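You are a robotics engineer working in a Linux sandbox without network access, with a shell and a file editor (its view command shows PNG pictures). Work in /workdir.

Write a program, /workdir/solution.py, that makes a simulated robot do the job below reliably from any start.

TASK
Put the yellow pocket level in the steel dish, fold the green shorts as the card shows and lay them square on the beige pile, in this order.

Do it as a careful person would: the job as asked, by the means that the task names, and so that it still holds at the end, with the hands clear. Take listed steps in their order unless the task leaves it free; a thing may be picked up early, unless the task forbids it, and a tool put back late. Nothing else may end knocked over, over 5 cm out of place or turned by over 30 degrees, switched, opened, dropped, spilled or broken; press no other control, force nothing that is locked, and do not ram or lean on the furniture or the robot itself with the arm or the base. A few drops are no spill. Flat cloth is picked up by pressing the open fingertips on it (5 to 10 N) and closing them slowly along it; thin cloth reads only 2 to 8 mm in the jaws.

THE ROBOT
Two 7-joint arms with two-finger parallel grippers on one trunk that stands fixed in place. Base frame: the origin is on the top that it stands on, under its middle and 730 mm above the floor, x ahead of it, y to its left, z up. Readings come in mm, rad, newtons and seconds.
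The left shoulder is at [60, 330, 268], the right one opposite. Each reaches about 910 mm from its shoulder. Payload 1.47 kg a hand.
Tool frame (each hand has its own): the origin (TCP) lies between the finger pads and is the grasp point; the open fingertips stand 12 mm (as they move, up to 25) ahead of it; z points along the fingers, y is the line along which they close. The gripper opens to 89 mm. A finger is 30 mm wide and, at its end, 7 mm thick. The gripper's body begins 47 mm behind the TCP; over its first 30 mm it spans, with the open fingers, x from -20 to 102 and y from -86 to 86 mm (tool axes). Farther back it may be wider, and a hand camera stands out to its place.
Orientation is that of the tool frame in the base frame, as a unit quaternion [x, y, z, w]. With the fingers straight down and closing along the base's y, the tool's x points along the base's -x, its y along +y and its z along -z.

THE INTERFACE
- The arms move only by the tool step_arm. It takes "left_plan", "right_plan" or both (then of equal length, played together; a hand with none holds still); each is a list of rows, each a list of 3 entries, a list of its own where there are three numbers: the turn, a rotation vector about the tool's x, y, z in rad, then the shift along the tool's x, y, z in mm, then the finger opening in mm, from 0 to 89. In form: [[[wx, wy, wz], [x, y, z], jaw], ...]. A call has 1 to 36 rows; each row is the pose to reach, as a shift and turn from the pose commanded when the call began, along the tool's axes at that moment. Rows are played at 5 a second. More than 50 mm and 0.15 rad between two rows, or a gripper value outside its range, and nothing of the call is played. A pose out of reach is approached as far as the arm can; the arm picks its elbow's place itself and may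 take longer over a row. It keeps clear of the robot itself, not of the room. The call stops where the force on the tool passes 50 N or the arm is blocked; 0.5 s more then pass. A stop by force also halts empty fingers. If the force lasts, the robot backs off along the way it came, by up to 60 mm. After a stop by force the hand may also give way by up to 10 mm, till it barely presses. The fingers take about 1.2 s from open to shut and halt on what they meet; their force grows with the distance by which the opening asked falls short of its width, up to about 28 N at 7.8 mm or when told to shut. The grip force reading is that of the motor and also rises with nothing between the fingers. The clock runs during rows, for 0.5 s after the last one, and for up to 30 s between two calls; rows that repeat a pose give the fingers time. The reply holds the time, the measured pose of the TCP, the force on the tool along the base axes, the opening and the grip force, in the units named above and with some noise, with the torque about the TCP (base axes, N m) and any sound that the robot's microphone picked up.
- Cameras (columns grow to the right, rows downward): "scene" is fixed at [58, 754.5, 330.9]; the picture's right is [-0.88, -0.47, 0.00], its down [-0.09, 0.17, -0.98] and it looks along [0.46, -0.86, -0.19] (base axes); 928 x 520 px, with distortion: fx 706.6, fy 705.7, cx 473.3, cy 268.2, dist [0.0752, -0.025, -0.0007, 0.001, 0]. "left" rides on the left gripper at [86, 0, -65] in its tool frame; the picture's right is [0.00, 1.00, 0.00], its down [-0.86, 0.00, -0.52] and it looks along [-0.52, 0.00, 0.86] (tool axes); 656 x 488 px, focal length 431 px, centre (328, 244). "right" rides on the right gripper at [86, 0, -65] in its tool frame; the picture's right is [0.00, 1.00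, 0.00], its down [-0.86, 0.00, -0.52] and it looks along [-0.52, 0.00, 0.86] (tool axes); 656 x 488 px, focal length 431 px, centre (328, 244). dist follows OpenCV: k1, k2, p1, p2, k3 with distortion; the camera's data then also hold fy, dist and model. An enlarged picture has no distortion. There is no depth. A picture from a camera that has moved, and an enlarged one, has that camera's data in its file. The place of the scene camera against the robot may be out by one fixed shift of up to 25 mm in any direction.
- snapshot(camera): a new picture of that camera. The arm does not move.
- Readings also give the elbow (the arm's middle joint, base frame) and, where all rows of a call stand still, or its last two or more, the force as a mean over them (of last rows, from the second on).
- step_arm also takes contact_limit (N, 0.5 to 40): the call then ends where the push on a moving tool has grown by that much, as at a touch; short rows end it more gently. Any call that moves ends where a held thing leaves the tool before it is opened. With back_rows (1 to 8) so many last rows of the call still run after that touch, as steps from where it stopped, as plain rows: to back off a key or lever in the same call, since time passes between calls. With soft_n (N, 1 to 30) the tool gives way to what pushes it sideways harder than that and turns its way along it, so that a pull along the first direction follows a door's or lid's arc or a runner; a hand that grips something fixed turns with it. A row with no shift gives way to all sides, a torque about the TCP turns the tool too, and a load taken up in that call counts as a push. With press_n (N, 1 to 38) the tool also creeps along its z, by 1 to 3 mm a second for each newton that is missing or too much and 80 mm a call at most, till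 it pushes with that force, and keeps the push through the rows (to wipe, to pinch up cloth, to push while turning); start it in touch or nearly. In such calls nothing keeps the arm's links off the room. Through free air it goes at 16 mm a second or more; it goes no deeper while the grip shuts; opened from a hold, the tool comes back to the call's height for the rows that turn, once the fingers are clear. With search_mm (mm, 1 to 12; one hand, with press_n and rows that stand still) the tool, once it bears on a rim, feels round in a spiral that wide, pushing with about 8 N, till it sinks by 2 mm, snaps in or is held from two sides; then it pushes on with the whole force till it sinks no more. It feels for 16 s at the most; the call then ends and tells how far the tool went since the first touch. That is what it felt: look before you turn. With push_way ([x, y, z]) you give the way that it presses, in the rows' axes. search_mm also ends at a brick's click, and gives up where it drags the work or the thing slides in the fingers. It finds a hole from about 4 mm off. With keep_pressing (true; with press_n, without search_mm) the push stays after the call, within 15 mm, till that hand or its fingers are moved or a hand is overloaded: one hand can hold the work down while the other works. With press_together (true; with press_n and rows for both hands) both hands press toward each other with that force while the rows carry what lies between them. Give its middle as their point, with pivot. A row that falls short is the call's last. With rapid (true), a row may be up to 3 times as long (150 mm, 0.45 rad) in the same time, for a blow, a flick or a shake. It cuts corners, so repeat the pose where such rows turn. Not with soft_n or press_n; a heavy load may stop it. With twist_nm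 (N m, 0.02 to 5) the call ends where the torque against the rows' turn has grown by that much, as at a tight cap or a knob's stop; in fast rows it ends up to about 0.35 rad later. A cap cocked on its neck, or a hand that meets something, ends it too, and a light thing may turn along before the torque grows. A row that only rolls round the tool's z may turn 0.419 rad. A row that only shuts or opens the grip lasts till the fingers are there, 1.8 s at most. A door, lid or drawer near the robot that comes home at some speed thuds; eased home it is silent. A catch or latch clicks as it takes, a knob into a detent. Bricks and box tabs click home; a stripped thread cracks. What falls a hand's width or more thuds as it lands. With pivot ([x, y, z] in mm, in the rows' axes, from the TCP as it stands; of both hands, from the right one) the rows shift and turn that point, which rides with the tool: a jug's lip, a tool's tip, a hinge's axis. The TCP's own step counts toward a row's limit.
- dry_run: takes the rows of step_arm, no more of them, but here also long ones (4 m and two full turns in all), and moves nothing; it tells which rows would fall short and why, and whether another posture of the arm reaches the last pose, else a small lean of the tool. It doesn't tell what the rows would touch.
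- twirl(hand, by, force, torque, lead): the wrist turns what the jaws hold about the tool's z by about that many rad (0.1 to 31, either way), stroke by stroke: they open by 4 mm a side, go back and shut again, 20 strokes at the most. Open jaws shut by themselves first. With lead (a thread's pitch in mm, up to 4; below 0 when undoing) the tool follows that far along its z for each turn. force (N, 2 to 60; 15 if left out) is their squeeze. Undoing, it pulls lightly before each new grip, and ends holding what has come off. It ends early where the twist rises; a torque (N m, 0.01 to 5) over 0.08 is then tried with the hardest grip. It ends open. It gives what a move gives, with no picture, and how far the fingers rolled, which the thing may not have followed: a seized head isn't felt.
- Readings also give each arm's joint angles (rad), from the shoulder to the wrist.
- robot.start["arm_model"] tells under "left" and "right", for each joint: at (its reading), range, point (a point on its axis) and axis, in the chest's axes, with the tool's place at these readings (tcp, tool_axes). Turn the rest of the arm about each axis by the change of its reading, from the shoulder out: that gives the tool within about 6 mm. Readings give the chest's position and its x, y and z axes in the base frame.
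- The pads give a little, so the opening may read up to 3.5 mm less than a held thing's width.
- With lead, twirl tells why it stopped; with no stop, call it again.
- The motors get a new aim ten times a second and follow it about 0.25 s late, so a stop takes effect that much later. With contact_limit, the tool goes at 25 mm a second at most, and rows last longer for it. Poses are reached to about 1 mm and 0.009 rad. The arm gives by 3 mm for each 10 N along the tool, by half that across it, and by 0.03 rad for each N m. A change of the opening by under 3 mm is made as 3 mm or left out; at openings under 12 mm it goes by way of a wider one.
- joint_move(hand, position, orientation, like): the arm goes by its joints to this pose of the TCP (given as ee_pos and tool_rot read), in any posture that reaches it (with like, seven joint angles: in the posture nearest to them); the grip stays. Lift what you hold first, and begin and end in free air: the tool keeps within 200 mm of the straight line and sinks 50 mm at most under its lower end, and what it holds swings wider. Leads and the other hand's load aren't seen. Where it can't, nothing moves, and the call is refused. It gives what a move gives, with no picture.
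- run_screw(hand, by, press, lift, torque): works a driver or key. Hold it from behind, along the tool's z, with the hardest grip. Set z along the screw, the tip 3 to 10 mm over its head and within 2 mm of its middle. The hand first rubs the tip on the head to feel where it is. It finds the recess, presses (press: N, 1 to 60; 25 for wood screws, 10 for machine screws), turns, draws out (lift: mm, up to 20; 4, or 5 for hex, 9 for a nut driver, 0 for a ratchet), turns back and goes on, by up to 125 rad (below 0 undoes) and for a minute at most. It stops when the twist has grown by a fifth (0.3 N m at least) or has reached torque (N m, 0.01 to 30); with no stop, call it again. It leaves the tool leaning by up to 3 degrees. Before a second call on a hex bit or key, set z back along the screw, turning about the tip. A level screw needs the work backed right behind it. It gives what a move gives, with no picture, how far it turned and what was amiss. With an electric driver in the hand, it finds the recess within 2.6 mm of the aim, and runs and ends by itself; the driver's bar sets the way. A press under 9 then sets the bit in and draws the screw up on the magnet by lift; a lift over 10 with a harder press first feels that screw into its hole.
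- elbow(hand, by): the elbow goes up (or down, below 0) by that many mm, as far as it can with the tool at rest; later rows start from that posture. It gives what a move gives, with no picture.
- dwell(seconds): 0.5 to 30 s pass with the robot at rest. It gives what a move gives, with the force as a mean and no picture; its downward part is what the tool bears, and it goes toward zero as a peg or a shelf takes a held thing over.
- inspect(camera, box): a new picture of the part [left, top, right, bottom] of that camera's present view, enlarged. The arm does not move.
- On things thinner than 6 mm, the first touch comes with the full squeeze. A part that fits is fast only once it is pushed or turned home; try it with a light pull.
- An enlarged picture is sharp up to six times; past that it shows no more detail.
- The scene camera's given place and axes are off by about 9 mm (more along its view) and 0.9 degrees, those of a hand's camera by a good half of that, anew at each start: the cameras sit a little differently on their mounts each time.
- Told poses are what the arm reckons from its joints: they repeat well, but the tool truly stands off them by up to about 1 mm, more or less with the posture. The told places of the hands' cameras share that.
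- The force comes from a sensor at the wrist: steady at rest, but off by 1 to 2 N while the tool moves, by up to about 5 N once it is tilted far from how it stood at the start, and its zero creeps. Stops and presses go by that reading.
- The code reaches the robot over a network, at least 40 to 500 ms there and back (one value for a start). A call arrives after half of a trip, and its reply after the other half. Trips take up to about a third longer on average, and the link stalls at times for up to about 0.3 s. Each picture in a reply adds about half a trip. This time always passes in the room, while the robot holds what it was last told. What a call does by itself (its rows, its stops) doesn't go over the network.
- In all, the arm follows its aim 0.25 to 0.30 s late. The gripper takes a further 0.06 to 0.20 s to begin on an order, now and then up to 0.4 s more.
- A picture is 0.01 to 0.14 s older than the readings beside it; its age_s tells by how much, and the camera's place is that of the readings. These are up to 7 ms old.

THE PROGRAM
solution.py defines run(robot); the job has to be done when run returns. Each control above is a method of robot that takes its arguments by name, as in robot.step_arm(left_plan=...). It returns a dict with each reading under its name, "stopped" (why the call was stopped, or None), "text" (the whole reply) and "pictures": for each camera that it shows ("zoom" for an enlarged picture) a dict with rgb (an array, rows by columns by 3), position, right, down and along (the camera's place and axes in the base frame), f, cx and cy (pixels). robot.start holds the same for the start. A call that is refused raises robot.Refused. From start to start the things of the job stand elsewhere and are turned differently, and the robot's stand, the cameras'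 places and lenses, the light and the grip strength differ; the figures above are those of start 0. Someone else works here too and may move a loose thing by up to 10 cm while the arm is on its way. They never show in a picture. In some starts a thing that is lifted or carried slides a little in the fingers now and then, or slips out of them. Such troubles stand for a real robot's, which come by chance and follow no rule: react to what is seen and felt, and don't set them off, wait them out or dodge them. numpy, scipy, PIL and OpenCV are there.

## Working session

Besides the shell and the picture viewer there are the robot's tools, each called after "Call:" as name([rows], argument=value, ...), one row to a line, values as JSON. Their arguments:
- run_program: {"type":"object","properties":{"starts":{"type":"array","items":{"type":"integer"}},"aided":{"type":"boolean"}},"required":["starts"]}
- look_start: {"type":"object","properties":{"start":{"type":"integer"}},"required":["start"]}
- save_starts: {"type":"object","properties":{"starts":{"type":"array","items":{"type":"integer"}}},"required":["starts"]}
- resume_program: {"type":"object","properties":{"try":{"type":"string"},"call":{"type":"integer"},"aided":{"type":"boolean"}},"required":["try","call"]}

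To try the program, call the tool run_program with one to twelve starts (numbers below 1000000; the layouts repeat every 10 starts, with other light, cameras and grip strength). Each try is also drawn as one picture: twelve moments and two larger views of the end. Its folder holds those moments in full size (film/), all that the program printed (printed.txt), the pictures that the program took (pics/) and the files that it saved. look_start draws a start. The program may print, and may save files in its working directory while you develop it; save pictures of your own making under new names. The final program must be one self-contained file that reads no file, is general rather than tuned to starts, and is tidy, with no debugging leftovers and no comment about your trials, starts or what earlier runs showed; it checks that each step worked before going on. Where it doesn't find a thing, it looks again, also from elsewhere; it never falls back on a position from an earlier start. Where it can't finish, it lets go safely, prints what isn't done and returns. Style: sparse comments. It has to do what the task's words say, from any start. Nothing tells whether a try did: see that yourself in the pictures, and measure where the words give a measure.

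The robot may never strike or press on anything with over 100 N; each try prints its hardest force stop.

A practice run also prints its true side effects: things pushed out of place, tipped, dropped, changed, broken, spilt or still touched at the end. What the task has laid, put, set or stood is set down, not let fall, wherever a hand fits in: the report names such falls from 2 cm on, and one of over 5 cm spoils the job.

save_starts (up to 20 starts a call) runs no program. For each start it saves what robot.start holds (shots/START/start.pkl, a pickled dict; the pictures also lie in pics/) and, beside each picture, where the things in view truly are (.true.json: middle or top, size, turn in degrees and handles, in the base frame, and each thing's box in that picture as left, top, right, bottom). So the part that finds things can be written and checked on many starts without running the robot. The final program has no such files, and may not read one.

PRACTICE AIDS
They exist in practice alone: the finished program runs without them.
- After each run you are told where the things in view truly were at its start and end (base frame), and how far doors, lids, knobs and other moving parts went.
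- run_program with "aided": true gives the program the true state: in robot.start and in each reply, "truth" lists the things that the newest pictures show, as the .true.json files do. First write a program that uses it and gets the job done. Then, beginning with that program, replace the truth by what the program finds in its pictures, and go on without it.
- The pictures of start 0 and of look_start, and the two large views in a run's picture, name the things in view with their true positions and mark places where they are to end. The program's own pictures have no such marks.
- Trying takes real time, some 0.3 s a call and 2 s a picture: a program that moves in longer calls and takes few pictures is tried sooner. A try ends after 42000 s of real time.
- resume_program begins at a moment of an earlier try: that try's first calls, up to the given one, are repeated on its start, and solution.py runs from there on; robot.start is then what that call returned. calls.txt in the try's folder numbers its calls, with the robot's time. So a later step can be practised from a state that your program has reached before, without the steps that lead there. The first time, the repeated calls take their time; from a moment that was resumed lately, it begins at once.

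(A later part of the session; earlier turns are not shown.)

View /workdir/tmp/a.png

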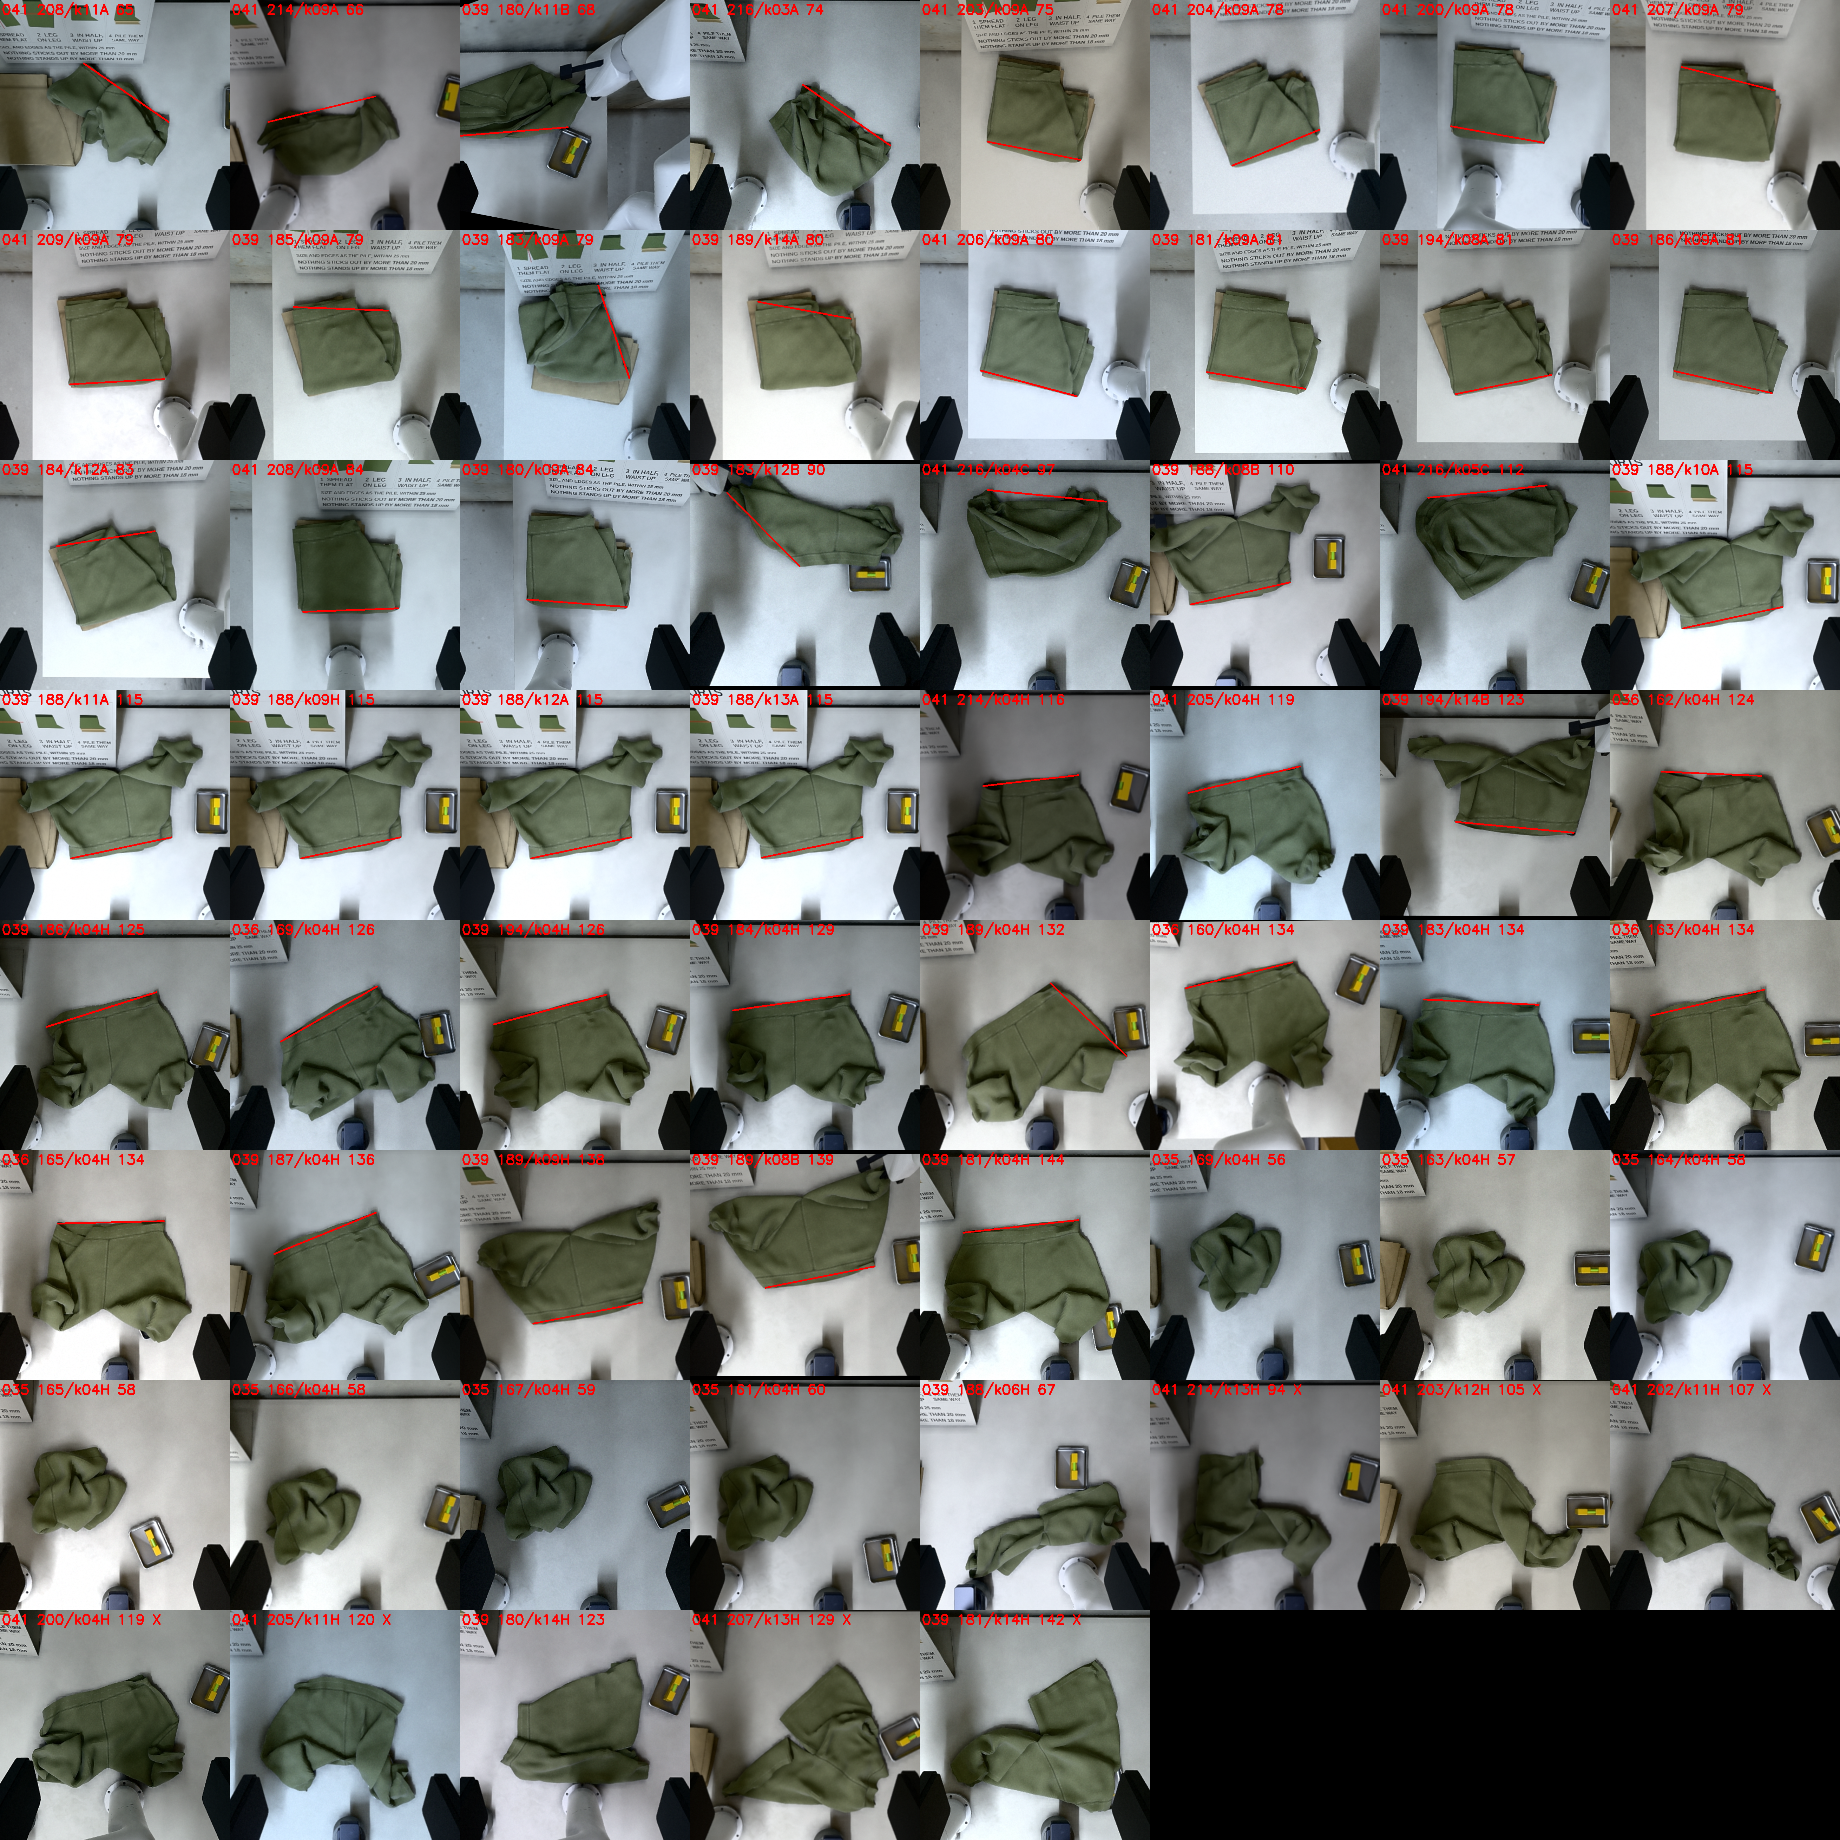

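```bash
cd /workdir/src; wc -l *.py; cat f_job.py
```

```text
  142 a_geo.py
  160 b_see.py
  113 c_cloth.py
  249 d_arms.py
  198 e_site.py
  610 f_job.py
    6 variants.py
  104 z_dev.py
 1582 total


# The job

Grip = namedtuple("Grip", "point heading jaw")
SURVEY = (("right", (300, -330)), ("left", (330, 80)), ("left", (300, 560)))
SEARCH = (("right", (200, -200)), ("right", (260, -580)), ("left", (430, 330)), ("left", (200, 680)), ("right", (440, -120)))


def fingertips(jaw):
    """How far the fingertips stand ahead of the TCP."""
    return 25 - 13 * (jaw / OPEN) ** 2


def heap_middle(view):
    heap = shorts_in(view, 30)
    return None if heap is None else middle(heap)


def level_middle(view):
    level = find_level(view)
    return level and level.origin


class Job:
    def __init__(self, robot):
        self.arms = Arms(robot)
        self.site = self.level = self.shorts_at = self.view = None
        self.missed = []

    def travel(self, goal):
        """Parks the idle hand and takes the others to their goals."""
        idle = {hand: parking(hand) for hand in HANDS if hand not in goal and not self.arms.holds(hand)}
        self.arms.travel({**idle, **goal})

    def look_down(self, xy, hand=None, height=660, heading=0):
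        hand = hand or ("left" if xy[1] > -110 else "right")
        self.travel({hand: (*aimed(at(xy, height), heading), OPEN)})
        self.view = self.arms.look(hand)
        return self.view

    def calibrate(self, hand, xy, locate):
        """Finds how a camera sits on its mount, from one thing seen with the hand turned two ways."""
        views = [self.look_down(xy, hand, 580, heading) for heading in (-SIDE[hand] * 90, 0)]
        places = [locate(view) for view in views]
        if all(place is not None for place in places):
            shift = np.linalg.solve((views[0].R[:2, :2] - views[1].R[:2, :2]).T, places[1] - places[0])
            log("calibrate", hand, shift, places, [v.pos for v in views])  #dev
            if norm(shift) < 18:
                self.arms.camera_shift[hand] += shift

    def survey(self):
        views, card, dish, pile = [], None, None, None
        for hand, xy in SURVEY + SEARCH:
            view = self.look_down(xy, hand)
            views.append(view)
            self.level = self.level or find_level(view)
            pile = pile or find_pile(view)
            dish = dish or find_dish(view, xy, 330)
            if self.shorts_at is None:
                self.shorts_at = heap_middle(view)
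            if len(views) >= len(SURVEY):
                card = card or find_card(views[1:])
            if card and dish and pile and self.level and self.shorts_at is not None:
                break
        log("survey", *map(fs, (card, dish, pile, self.level)), self.shorts_at)  #dev
        if not (card and dish and pile):
            raise Trouble("the card, the dish and the pile were not all found")
        self.site = Site(self.arms.chain, card, dish, pile)
        if self.shorts_at is not None:
            self.calibrate("left", np.clip(self.shorts_at, [310, 0], [380, 200]), heap_middle)
        if self.level:
            self.calibrate("right", np.clip(self.level.origin, [290, -450], [400, -150]), level_middle)

    # The level

    def seek(self, find, near, height):
        """Looks for a thing where it was last seen, then all over the table."""
        spots = [(None, np.maximum(near.origin, [260, -900]), height)] if near else []
        for hand, xy, z in spots + [(hand, xy, 660) for hand, xy in SURVEY[:2] + SEARCH]:
            found = find(self.look_down(xy, hand, z), xy)
            if found:
                return found
        return None

    def level_is_in(self):
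        dish = self.seek(lambda view, xy: find_dish(view, xy, 260), self.site.dish, 470)
        if not dish:
            raise Trouble("the dish is not to be seen")
        self.site.dish = dish
        self.level = find_level(self.view) or self.seek(lambda view, xy: find_level(view), self.level, 470)
        if not self.level:
            raise Trouble("the level is not to be seen")
        ends = self.level.out([[32, 0], [-32, 0]])
        log("level", fs(self.level), "dish", fs(dish), dish.beyond(ends, DISH)); tr(self, "level", "dish")  #dev
        return (dish.beyond(ends, DISH) < -2).all()

    def level_grip(self, heading):
        """The grip nearest the level's middle with both fingers on its side of the dish's rim, and the height for it."""
        level, dish = self.level, self.site.dish
        heading = min((level.yaw, level.yaw + 180), key=lambda h: abs(wrap(h - heading)))
        outside = np.sign(dish.beyond(level.origin, DISH))
        best = 6.0, Grip(level.origin, heading, 44), 47.0
        for shift in (0, 12, -12, 24, -24):
            for jaw in (48, 32):
                pads = [(shift + x, side * (jaw / 2 + y)) for x in (-15, 0, 15) for y in (0, 7) for side in (1, -1)]
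                room = min((outside * dish.beyond(level.out(pads), DISH)).min(), 14) + 0.1 * (jaw - abs(shift))
                if room > best[0]:
                    best = room, Grip(level.out([shift, 0]), heading, jaw), 29.0
        return best[1:]

    def level_way(self, hand, grip, z):
        """The goals that lift the level, carry it over the dish and set it down."""
        dish, shift = self.site.dish, (grip.point - self.level.origin) @ way(grip.heading)
        headings = sorted(dish.yaw + np.array([0, 180, 90, -90]),
                          key=lambda h: abs(self.arms.chain[hand].spin(dish.origin, h)) + 400 * abs(way(h) @ dish.axes[1]))
        held = self.arms.chain[hand].leaning(at(grip.point, z), tool(grip.heading))
        for heading in headings:
            spot, R = dish.origin + shift * way(heading), turn("z", heading - grip.heading) @ held
            goals = [{hand: (at(grip.point, z + 51), held)}, {hand: (at(spot, z + 51), R)}, {hand: (at(spot, z + 3),)}]
            if self.arms.reaches({hand: (at(grip.point, z), tool(grip.heading))}, *goals):
                return goals
        raise Trouble("the hand can't take the level to the dish")

    def over_level(self):
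        """Brings a hand over the level from where it can take it to the dish."""
        chains, level = self.arms.chain, self.level
        for hand in sorted(HANDS, key=lambda h: max(norm(f.origin - chains[h].shoulder[:2]) for f in (level, self.site.dish))):
            for heading in sorted((level.yaw, level.yaw + 180), key=lambda h: abs(chains[hand].spin(level.origin, h))):
                grip, z = self.level_grip(heading)
                with suppress(Trouble):
                    self.hover({hand: grip._replace(jaw=OPEN)}, 130)
                    self.level_way(hand, grip, z)
                    return hand, heading
        raise Trouble("no hand reaches the level")

    def move_level(self, slack):
        """Takes the level to the dish, or back again if it comes to rest on the rim."""
        arms = self.arms
        for _ in range(4):
            hand, heading = self.over_level()
            seen, before = find_level(arms.look(hand)), self.level
            if not seen:
                return
            self.level = seen
            if norm(seen.origin - before.origin) < 20:
                break
        grip, z = self.level_grip(heading)
        lift, across, down = self.level_way(hand, grip, z)
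        if not arms.go({hand: (at(grip.point, 64), tool(grip.heading), grip.jaw)}, hold=1):
            return
        arms.lower(hand, z, 6)
        if arms.pos(hand)[2] < z + 8:
            arms.go({hand: (None, None, 0)}, hold=1)
        note(self, "level gripped")  #dev
        if 12 < arms.gap(hand) < 38 and arms.holds(hand):
            arms.go(lift, across, step=30, hold=1)
            if arms.gap(hand) > 12:
                arms.lower(hand, down[hand][0][2], 4)
            if arms.gap(hand) > 12 and arms.pos(hand)[2] > z + 13 + slack:
                arms.go(across, lift, step=30, hold=1)
                arms.lower(hand, z, 4)
            self.level = Frame(arms.pos(hand), 0)
        note(self, "level carried")  #dev
        arms.go({hand: (None, None, max(arms.gap(hand), 18) + 14)}, {hand: (arms.pos(hand) + [0, 0, 60],)})

    def put_level(self):
        for slack in (0, 0, 5, 10, 10, 10):
            if self.level_is_in():
                return
            self.move_level(slack)
        if not self.level_is_in():
            raise Trouble("the level won't go into the dish")

    # Handling cloth

    def hover(self, grips, height=170):
        if any(off_wall(grip.point[0], grip.heading) < 10 for grip in grips.values()):
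            raise Trouble("a grip is too near the wall")
        self.travel({hand: (at(grip.point, height), tool(grip.heading), grip.jaw) for hand, grip in grips.items()})
        if not self.arms.ready_for({hand: (at(grip.point, self.site.floor(grip.point) + 28),) for hand, grip in grips.items()}):
            raise Trouble("the hands can't get down to their grips")

    def hover_any(self, choices, height=170):
        """Goes to the first of several sets of grips that the hands can get to."""
        for grips in choices:
            with suppress(Trouble):
                self.hover(grips, height)
                return grips
        raise Trouble("the hands can't get to their grips")

    def touch(self, grips, press, thick=0):
        """Sets the fingertips down on cloth."""
        arms = self.arms
        low = {hand: (at(g.point, self.site.floor(g.point) + fingertips(g.jaw) + 11 + thick), tool(g.heading), g.jaw) for hand, g in grips.items()}
        arms.go({hand: (p + [0, 0, 48], R, jaw) for hand, (p, R, jaw) in low.items()}, low)
        self.bear(list(grips), press)

    def bear(self, hands, press, share=0.6):
        arms = self.arms
        if GHOST: return  #dev
        for _ in range(3):
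            arms.play({hand: [(*arms.told[hand], arms.jaw[hand])] * 3 for hand in hands}, press_n=press)
            note(self, "touch")  #dev
            if all(arms.force(hand)[2] > share * press for hand in hands):
                break

    def shutting(self, hand):
        """Rows that close the fingers slowly."""
        (p, R), jaws = self.arms.told[hand], [*np.linspace(self.arms.jaw[hand], 14, 8)[1:], 0, 0, 0]
        return [(p + 0.6 * (k % 2 == 0) * R[:, 0], R, jaw) for k, jaw in enumerate(jaws)]

    def pinch(self, grips, press=8, thick=0):
        arms = self.arms
        for _ in range(2):
            self.touch(grips, press, thick)
            rows = {hand: self.shutting(hand) for hand in grips}
            if GHOST: arms.play(rows); return  #dev
            arms.play(rows, press_n=press)
            note(self, "pinched")  #dev
            grips = {hand: grip for hand, grip in grips.items() if not arms.holds(hand)}
            if not grips:
                return
            arms.go({hand: (arms.pos(hand) + [0, 0, 45],) for hand in grips})
            grips = {hand: grip._replace(jaw=min(grip.jaw + 14, OPEN)) for hand, grip in grips.items()}
            press += 2
        raise Trouble("the fingers caught no cloth")

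    def handiest(self, grip):
        """A grip for either hand and either way round, the easiest first."""
        choices = []
        for hand in HANDS:
            chain = self.arms.chain[hand]
            for spin in (chain.spin(grip.point, grip.heading + flip) for flip in (0, 180)):
                heading = chain.bearing(grip.point) + spin
                choices.append((self.site.strain(hand, grip.point, heading) + abs(spin) / 200, {hand: grip._replace(heading=heading)}))
        return [grips for _, grips in sorted(choices, key=lambda choice: choice[0])]

    def stroke(self, grip, shift, press, by=0.0, thick=0):
        """Slides cloth along under the fingertips."""
        arms = self.arms
        (hand, grip), = self.hover_any(self.handiest(grip), 120).items()
        self.touch({hand: grip}, press, thick)
        arms.go({hand: (arms.pos(hand) + at(shift, 0), tool(grip.heading + by))}, step=12, hold=1, **pressing(press))
        note(self, "stroked")  #dev
        arms.go({hand: (arms.pos(hand) + [0, 0, 45],)})

    def goals(self, frame, stations):
        arms = self.arms

        def pose(x, y, z, heading):
            xy = frame.out([x, y])
            return at(xy, max(z, self.site.floor(xy) + 34)), tool(frame.yaw + heading)

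        goals = [{hand: pose(*entry) for hand, entry in station.items()} for station in stations]
        if any(arms.pos(hand)[2] < 100 < goal[0][2] for hand, goal in goals[0].items()):
            goals.insert(0, {hand: (at(arms.pos(hand), max(arms.pos(hand)[2], 115)),) for hand in goals[0]})
        return goals

    def room_for(self, lay, frames=None):
        """The best frame in which the arms can carry out a lay."""
        tried = []
        for frame in frames or self.site.places(lay):
            if self.arms.reaches(*self.goals(frame, lay.stations)):
                return frame
            tried.append(frame)
        return tried[0]

    def carry(self, frame, stations, step=44):
        arms, goals = self.arms, self.goals(frame, stations)
        reached = arms.go(*goals, step=step, hold=1)
        note(self, "carried")  #dev
        if not all(arms.holds(hand) for hand in stations[0]):
            raise Trouble("the cloth slipped out of the fingers")
        if not reached and any(norm(arms.pos(hand) - goal[0]) > 40 for hand, goal in goals[-1].items()):
            raise Trouble("the hands were held up")

    def spacing(self):
        return norm(self.arms.pos("left") - self.arms.pos("right"))

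    def hang_and_lay(self, make_lay, span, most, step):
        """Lifts the cloth with both hands, draws them apart till it is taut, and lays it down."""
        frame = self.room_for(make_lay(most))
        self.carry(frame, make_lay(span).stations[:1])
        self.arms.take_stock(HANDS)
        while span < most:
            tension = (self.arms.force("right") - self.arms.force("left")) @ unit(self.arms.pos("left") - self.arms.pos("right")) / 2
            if tension > 1.1:
                break
            span = min(span + step, most)
            self.carry(frame, make_lay(span).stations[:1])
        glance(self)  #dev
        self.carry(frame, make_lay(span).stations[1:2], 36)
        self.carry(frame, make_lay(span).stations[2:], 40)
        return frame

    def release(self, hands, jaw=44, back=60):
        arms = self.arms
        arms.go({hand: (None, None, jaw) for hand in hands}, {hand: (arms.pos(hand) - back * arms.told[hand][1][:, 2],) for hand in hands}, step=30)

    def let_go(self):
        """Sets down whatever the hands hold, over free table, and lifts them."""
        arms = self.arms
        holding = [hand for hand in HANDS if arms.holds(hand)]
        if holding and self.site and any(arms.pos(hand)[2] > 120 for hand in holding):
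            with suppress(Trouble):
                self.travel({})
                self.carry(self.room_for(loose_lay(holding)), loose_lay(holding).stations, 30)
        if holding:
< truncated lines 320-349 >
...ahead, behind = corner
        if abs(ahead @ behind) < 0.6:
            grips = [Grip(point + 22 * edge + 18 * side * perp(edge), angle(edge), 54) for edge, side in ((ahead, 1), (behind, -1))]
        else:
            inward = unit(perp(ahead) - perp(behind) + ahead + behind)
            grips = [Grip(point + 27 * inward, angle(inward) + flip, 46) for flip in (0, 180)]
        return sorted(grips, key=lambda grip: abs(self.arms.chain[hand].spin(grip.point, grip.heading)))

    def closer_look(self, hand, corner):
        outline = shorts_in(self.arms.look(hand), 5, 2000)
        if GHOST: return corner  #dev
        seen = outline is not None and corner_near(outline, corner.point)
        if not seen and any(norm(corner.point - point) < 15 for point in self.missed):
            return corner
        if not seen:
            self.missed.append(corner.point)
            raise Trouble("the corner is no longer there")
        log("   corner", hand, corner.point, "->", seen.point, "%.0f" % np.degrees(np.arccos(seen.ahead @ seen.behind)))  #dev
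        return seen

    def take_corner(self, hand, corner):
        heading = self.hover_any({hand: grip} for grip in self.corner_grips(hand, corner))[hand].heading
        grips = self.corner_grips(hand, self.closer_look(hand, corner))
        self.pinch({hand: min(grips, key=lambda grip: abs(wrap(grip.heading - heading)))})

    def on_pile(self, spot, height, heading, jaw):
        """The goal that puts the left hand's fingertips that high over a spot on the pile."""
        pile = self.site.pile
        R = self.arms.chain["left"].leaning(at(pile.out(spot), PILE_TOP + height + fingertips(jaw)), tool(pile.yaw + heading))
        return {"left": (at(pile.out(spot), PILE_TOP + height) - fingertips(jaw) * R[:, 2], R, jaw)}

    def outline_on_pile(self):
        return self.whole_outline(self.site.pile.out(middle(FOLDED)), PILE_TOP + 12, 560)

    def take_off_pile(self):
        """Lifts the shorts by the waistband's top layer alone, so that the folds fall open."""
        arms, pile = self.arms, self.site.pile
        corner = pile.into(outermost(self.outline_on_pile(), pile.yaw - 20).point)
        spots = [corner + [-back, 24] for back in (14, 34, 54, 74)]
        spot = next((spot for spot in spots if self.site.clear(pile.out(spot))), spots[-1])
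        heading = V.get("nh", 90)
        self.hover({"left": Grip(pile.out(spot), pile.yaw + heading, 40)}, 140)
        for height in range(V.get("nip", 15), -1, -5):
            arms.go(self.on_pile(spot, 50, heading, 40), self.on_pile(spot, height + 2, heading, 40), hold=1)
            arms.play({"left": self.shutting("left")})
            note(self, "nipped %d" % height)  #dev
            if arms.gap("left") > 2.5:
                arms.go({"left": (at(pile.out(spot), 250),)}, {"left": (at(pile.out(spot - [60, 40]), 560),)}, step=40)
                glance(self)  #dev
                return
            arms.go({"left": (None, None, 40)})
        raise Trouble("the shorts won't come off the pile")

    def untangle(self, outline):
        """Hanging by one corner brings out the next: from the waist to one hem, then to the other, and back to the waist."""
        site = self.site
        if site.off_pile(middle(outline)) < 0:
            hand = "left"
            self.take_off_pile()
        else:
            corners = [outermost(outline, direction) for direction in (0, 40, -40, 90, -90, 180)]
            corner = next((c for c in corners if site.clear(c.point)), corners[0])
            hand = "right" if site.strain("right", corner.point) < 12 else "left"
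            self.take_corner(hand, corner)
        for _ in range(3):
            other, side = OTHER[hand], SIDE[hand]
            self.travel({})
            frame = self.room_for(trail_lay(hand))
            self.carry(frame, trail_lay(hand).stations)
            ghost(self, "T", frame, side)  #dev
            outline = self.outline_below(frame.out([0, -side * 70]), other, 480)
            keep(self, "T", outline)  #dev
            self.take_corner(other, outermost(outline, frame.yaw - side * 90))
            frame = self.hang_and_lay(lambda span: diagonal_lay(hand, span), min(self.spacing(), 480), 480, 40)
            self.release([hand])
            ghost(self, "B", frame, side)  #dev
            outline = self.outline_below(frame.out([-190, side * 40]), hand, 620)
            keep(self, "B", outline)  #dev
            if find_waist(outline, frame.yaw + 180):
                self.release([other])
                return middle(outline)
            corner = outermost(outline, frame.yaw + 180 - side * 30)
            x, y = frame.into(corner.point)
            if x < -160 and side * y > -40 and site.clear(corner.point):
                self.take_corner(hand, corner)
                frame = self.hang_and_lay(hem_lay, min(self.spacing(), 480), 480, 40)
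                self.release(HANDS)
                ghost(self, "H", frame)  #dev
                return frame.out([230, 0])
            hand = other
        raise Trouble("no hem corner came free")

    def waist_grips(self, corners):
        """Grips on the two ends of the waistband, with each camera toward the other hand."""
        chord, grips = unit(corners[1].point - corners[0].point), []
        for corner, edge, side in ((corners[0], corners[0].ahead, 1), (corners[1], corners[1].behind, -1)):
            edge = edge if side * edge @ chord > 0.75 else side * chord
            grips.append(Grip(corner.point + 22 * edge + 22 * side * perp(edge), angle(edge), 56))
        return grips

    def lay_by_waist(self, corners):
        hands = HANDS if corners[0].point[1] > corners[1].point[1] else HANDS[::-1]
        self.hover(dict(zip(hands, self.waist_grips(corners))))
        corners = [self.closer_look(hand, corner) for hand, corner in zip(hands, corners)]
        self.pinch(dict(zip(hands, self.waist_grips(corners))))
        frame = self.hang_and_lay(waist_lay, min(self.spacing(), 310) - 10, 335, 12)
        self.release(HANDS)
        ghost(self, "C", frame)  #dev
        return frame

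    def spread(self):
        """Returns a frame on the waistband of the flat shorts, and their inner hem corners in it."""
        outline = self.whole_outline(self.shorts_at)
        keep(self, "A", outline)  #dev
        while self.arms.last["time_s"] < PATIENCE:
            waist = next(filter(None, (find_waist(outline, direction) for direction in (0, -35, 35, 180))), None)
            if not waist or self.site.off_pile(middle(outline)) < 0 or not all(self.site.clear(grip.point) for grip in self.waist_grips(waist)):
                outline = self.whole_outline(self.untangle(outline))
                keep(self, "H", outline)  #dev
                continue
            frame = self.lay_by_waist(waist)
            outline = self.whole_outline(frame.out([-235, 0]))
            keep(self, "C", outline)  #dev
            waist = find_waist(outline, frame.yaw)
            if waist:
                body = Frame((waist[0].point + waist[1].point) / 2, angle(waist[1].point - waist[0].point) - 90)
                hems = inner_hems(self.view, body)
                hems = ghost_hems(hems)  #dev
                widths = np.abs([span_at(body.into(outline), x) for x in (-200, -330)])
                log("spread", fs(body), "area %.0f" % area(outline), "widths", widths.ravel(), "hems", None if hems is None else hems.ravel())  #dev
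                if hems is not None and area(outline) > 155000 and widths.min() > 150:
                    return body, hems
        raise Trouble("the shorts won't lie flat")

    # Folding

    def leg_on_leg(self, body, hems):
        """Lifts the shorts by their centre line, so that the legs hang together, and lays them down so."""
        for _ in range(2):
            (x_left, y_left), (x_right, y_right) = hems
            if y_left - y_right < 40 and abs(x_left - x_right) < 14:
                break
            side = 1 if x_left > x_right else -1
            if abs(x_left - x_right) < 14:
                side = min((side, -side), key=lambda s: self.site.strain("left", body.out(hems[::s][1] + [24, 0])) // 3)
            short, long = hems[::side]
            start, end = body.out(short + [32, side * 32]), body.out(long + [32, side * 48])
            self.stroke(Grip(start, body.yaw, 20), end - start, 5)
            self.hover({"left": Grip(body.out(long + [30, 0]), body.yaw, OPEN)}, 210)
            hems = inner_hems(self.arms.look("left"), body, long[1] + side * 8)
            hems = ghost_hems(hems, True); log("   hems", None if hems is None else hems.ravel())  #dev
            if hems is None:
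                raise Trouble("the hems have got out of shape")
        hem = body.out([hems[:, 0].max() + 24, hems[:, 1].mean()])
        grips = {"left": Grip(hem, body.yaw, np.clip(hems[0, 1] - hems[1, 1] + 56, 70, OPEN)),
                 "right": Grip(body.out([-26, 0]), body.yaw + 180, 48)}
        self.hover(grips, 120)
        self.pinch(grips)
        frame = self.hang_and_lay(centre_lay, self.spacing() + 10, 450, 14)
        self.release(HANDS)
        ghost(self, "D", frame)  #dev
        return frame

    def take_fold(self, frame, drawn):
        """Pinches the shorts at both ends of the second fold, and tells where the right hand is from the left one.

        The fold's slant sets the width of the folded pair, which also grows as it is drawn along.
        """
        outline = self.whole_outline(frame.out([-10, -110]), 8, 620)
        edge = folded_edge(outline, frame.yaw)
        local = edge.into(outline)
        length, width, (hem, inseam) = -local[:, 0].min(), -span_at(local, -275)[0], span_at(local, -400)
        keep(self, "D", outline); log("leg on leg", fs(edge), "length %.0f width %.0f area %.0f" % (length, width, area(outline)), np.array([span_at(local, x) for x in (-30, -150, -275, -400)]).ravel())  #dev
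        if not (445 < length < 505 and 250 < width < 295 and 100000 < area(outline) < 126000
                and span_at(local, -150)[0] > -266 and -50 < inseam < 15):
            raise Trouble("the legs don't lie on each other")
        slant = np.clip(13 + 0.65 * (np.ptp(FOLDED_BOX[:, 1]) + hem - np.interp(drawn, [20, 120], [4, 24])), 5, 26)
        left = np.array([-252 + V.get("shift", 0.5) * (slant - 13), -26.0])
        right = left - [slant, max(width - V.get("rin", 50) - 26, 174)]
        log("   slant %.0f drawn %.0f" % (slant, drawn), left, right)  #dev
        grips = {hand: Grip(edge.out(point), edge.yaw + 90, V.get("jaw", 76)) for hand, point in zip(HANDS, (left, right))}
        self.hover(grips, 120)
        self.pinch(grips, 9, 6)
        return right - left

    def halve(self, frame):
        """Lets the shorts hang from the second fold, lays them down with the waist on top and draws them square on the pile."""
        arms, site = self.arms, self.site
        site.pile = find_pile(self.look_down(site.pile.out(middle(FOLDED)), "left", 560 + PILE_TOP)) or site.pile
        tracks = list(site.tracks(half_lay([-15, -190])))
        lay = half_lay(self.take_fold(frame, norm(tracks[0][0][0].out(middle(FOLDED)) - site.pile.out(middle(FOLDED)))))
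        arms.go({hand: (at(arms.pos(hand), lay.stations[0][hand][2]),) for hand in HANDS}, step=40, hold=1)
        arms.take_stock(HANDS)
        held = lay.stations[-1]

        def feasible(track):
            return arms.reaches(*self.goals(track[0][0], lay.stations), *(self.goals(frame, [held])[0] for frame in track[0][-2:]))

        together, alone = next(filter(feasible, tracks), tracks[0])
        log("track", *map(fs, (*together, alone[0], site.pile)))  #dev
        self.carry(together[0], lay.stations[:2], 32)
        self.carry(together[0], lay.stations[2:], 36)
        if norm(together[0].origin - alone[0].origin) > 6:  #dev
            glance(self)  #dev
        self.draw(together, held)
        arms.go({"right": (at(arms.pos("right"), site.floor(arms.pos("right")[:2]) + HOLD),)})
        arrived = norm(alone[0].origin - alone[-1].origin) < 3
        self.release(HANDS if arrived else ["right"], back=40)
        arms.go({"right": (arms.pos("right") + [120, -170, 50],)})
        if not arrived:
            glance(self)  #dev
            self.draw(alone, {"left": held["left"]})
            self.release(["left"])
        ghost(self, "F", site.pile)  #dev

    def draw(self, frames, station):
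        self.arms.go(*(self.goals(frame, [station])[0] for frame in frames[1:]), step=20, hold=1)
        note(self, "drawn")  #dev
        if not all(self.arms.holds(hand) for hand in station):
            raise Trouble("the cloth slipped out of the fingers")

    def check_fold(self, slack):
        pile, outline = self.site.pile, self.outline_on_pile()
        keep(self, "F", outline, pile.out(FOLDED), z=PILE_TOP + 12)  #dev
        bare = [patch for patch in self.view.outlines(self.view.beige(), PILE_TOP)
                if area(patch) > 3000 and cKDTree(outline).query(patch)[0].min() < 12]
        log("   bare", [(round(area(p)), round(self.site.off_pile(p).max())) for p in bare])  #dev
        if untidiness(outline, pile) > slack or any(self.site.off_pile(patch).max() > 28 for patch in bare):
            raise Trouble("the shorts don't lie neatly on the pile")
        return pile.into(outline)

    def pat_down(self, local):
        """Presses the corners of the folded shorts flat."""
        waist, hem = (local[np.argmax(local @ way(direction))] for direction in (-20, -72))
        spots = (waist + [-16, 16], 6), (hem + [-20, 18], 4), ([16, -232], 11), ([30, -38], 11), ([238, -32], 8), (waist + [-30, 40], 6)
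        self.hover({"left": Grip(self.site.pile.out(spots[0][0]), self.site.pile.yaw, 36)}, 140)
        for spot, height in spots:
            self.arms.go(*(self.on_pile(spot, z, 0, 36) for z in (62, 25, height)), hold=2)
            note(self, "pat")  #dev
            self.arms.go(self.on_pile(spot, 62, 0, 36))

    def fold(self):
        """Folds till the result is neat, asking a little less of each further fold."""
        slack = -2
        for _ in range(20):
            try:
                self.halve(self.leg_on_leg(*self.spread()))
                slack += 2
                self.pat_down(self.check_fold(slack + 8))
                self.check_fold(slack)
                again(self)  #dev
                return
            except (Trouble, self.arms.robot.Refused) as why:
                print("Setback with the shorts:", why)
                log("TROUBLE", why); troubled(self)  #dev
                self.let_go()
            if self.arms.last["time_s"] > PATIENCE:
                break
        raise Trouble("the shorts are not folded neatly on the pile")


def run(robot):
    setup(robot); robot = Spy(robot)  #dev
    job = Job(robot)
    try:
        job.survey()
        job.put_level()
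        job.fold()
        job.put_level()
    except (Trouble, robot.Refused) as why:
        print("Not done:", why)
    job.let_go()
```

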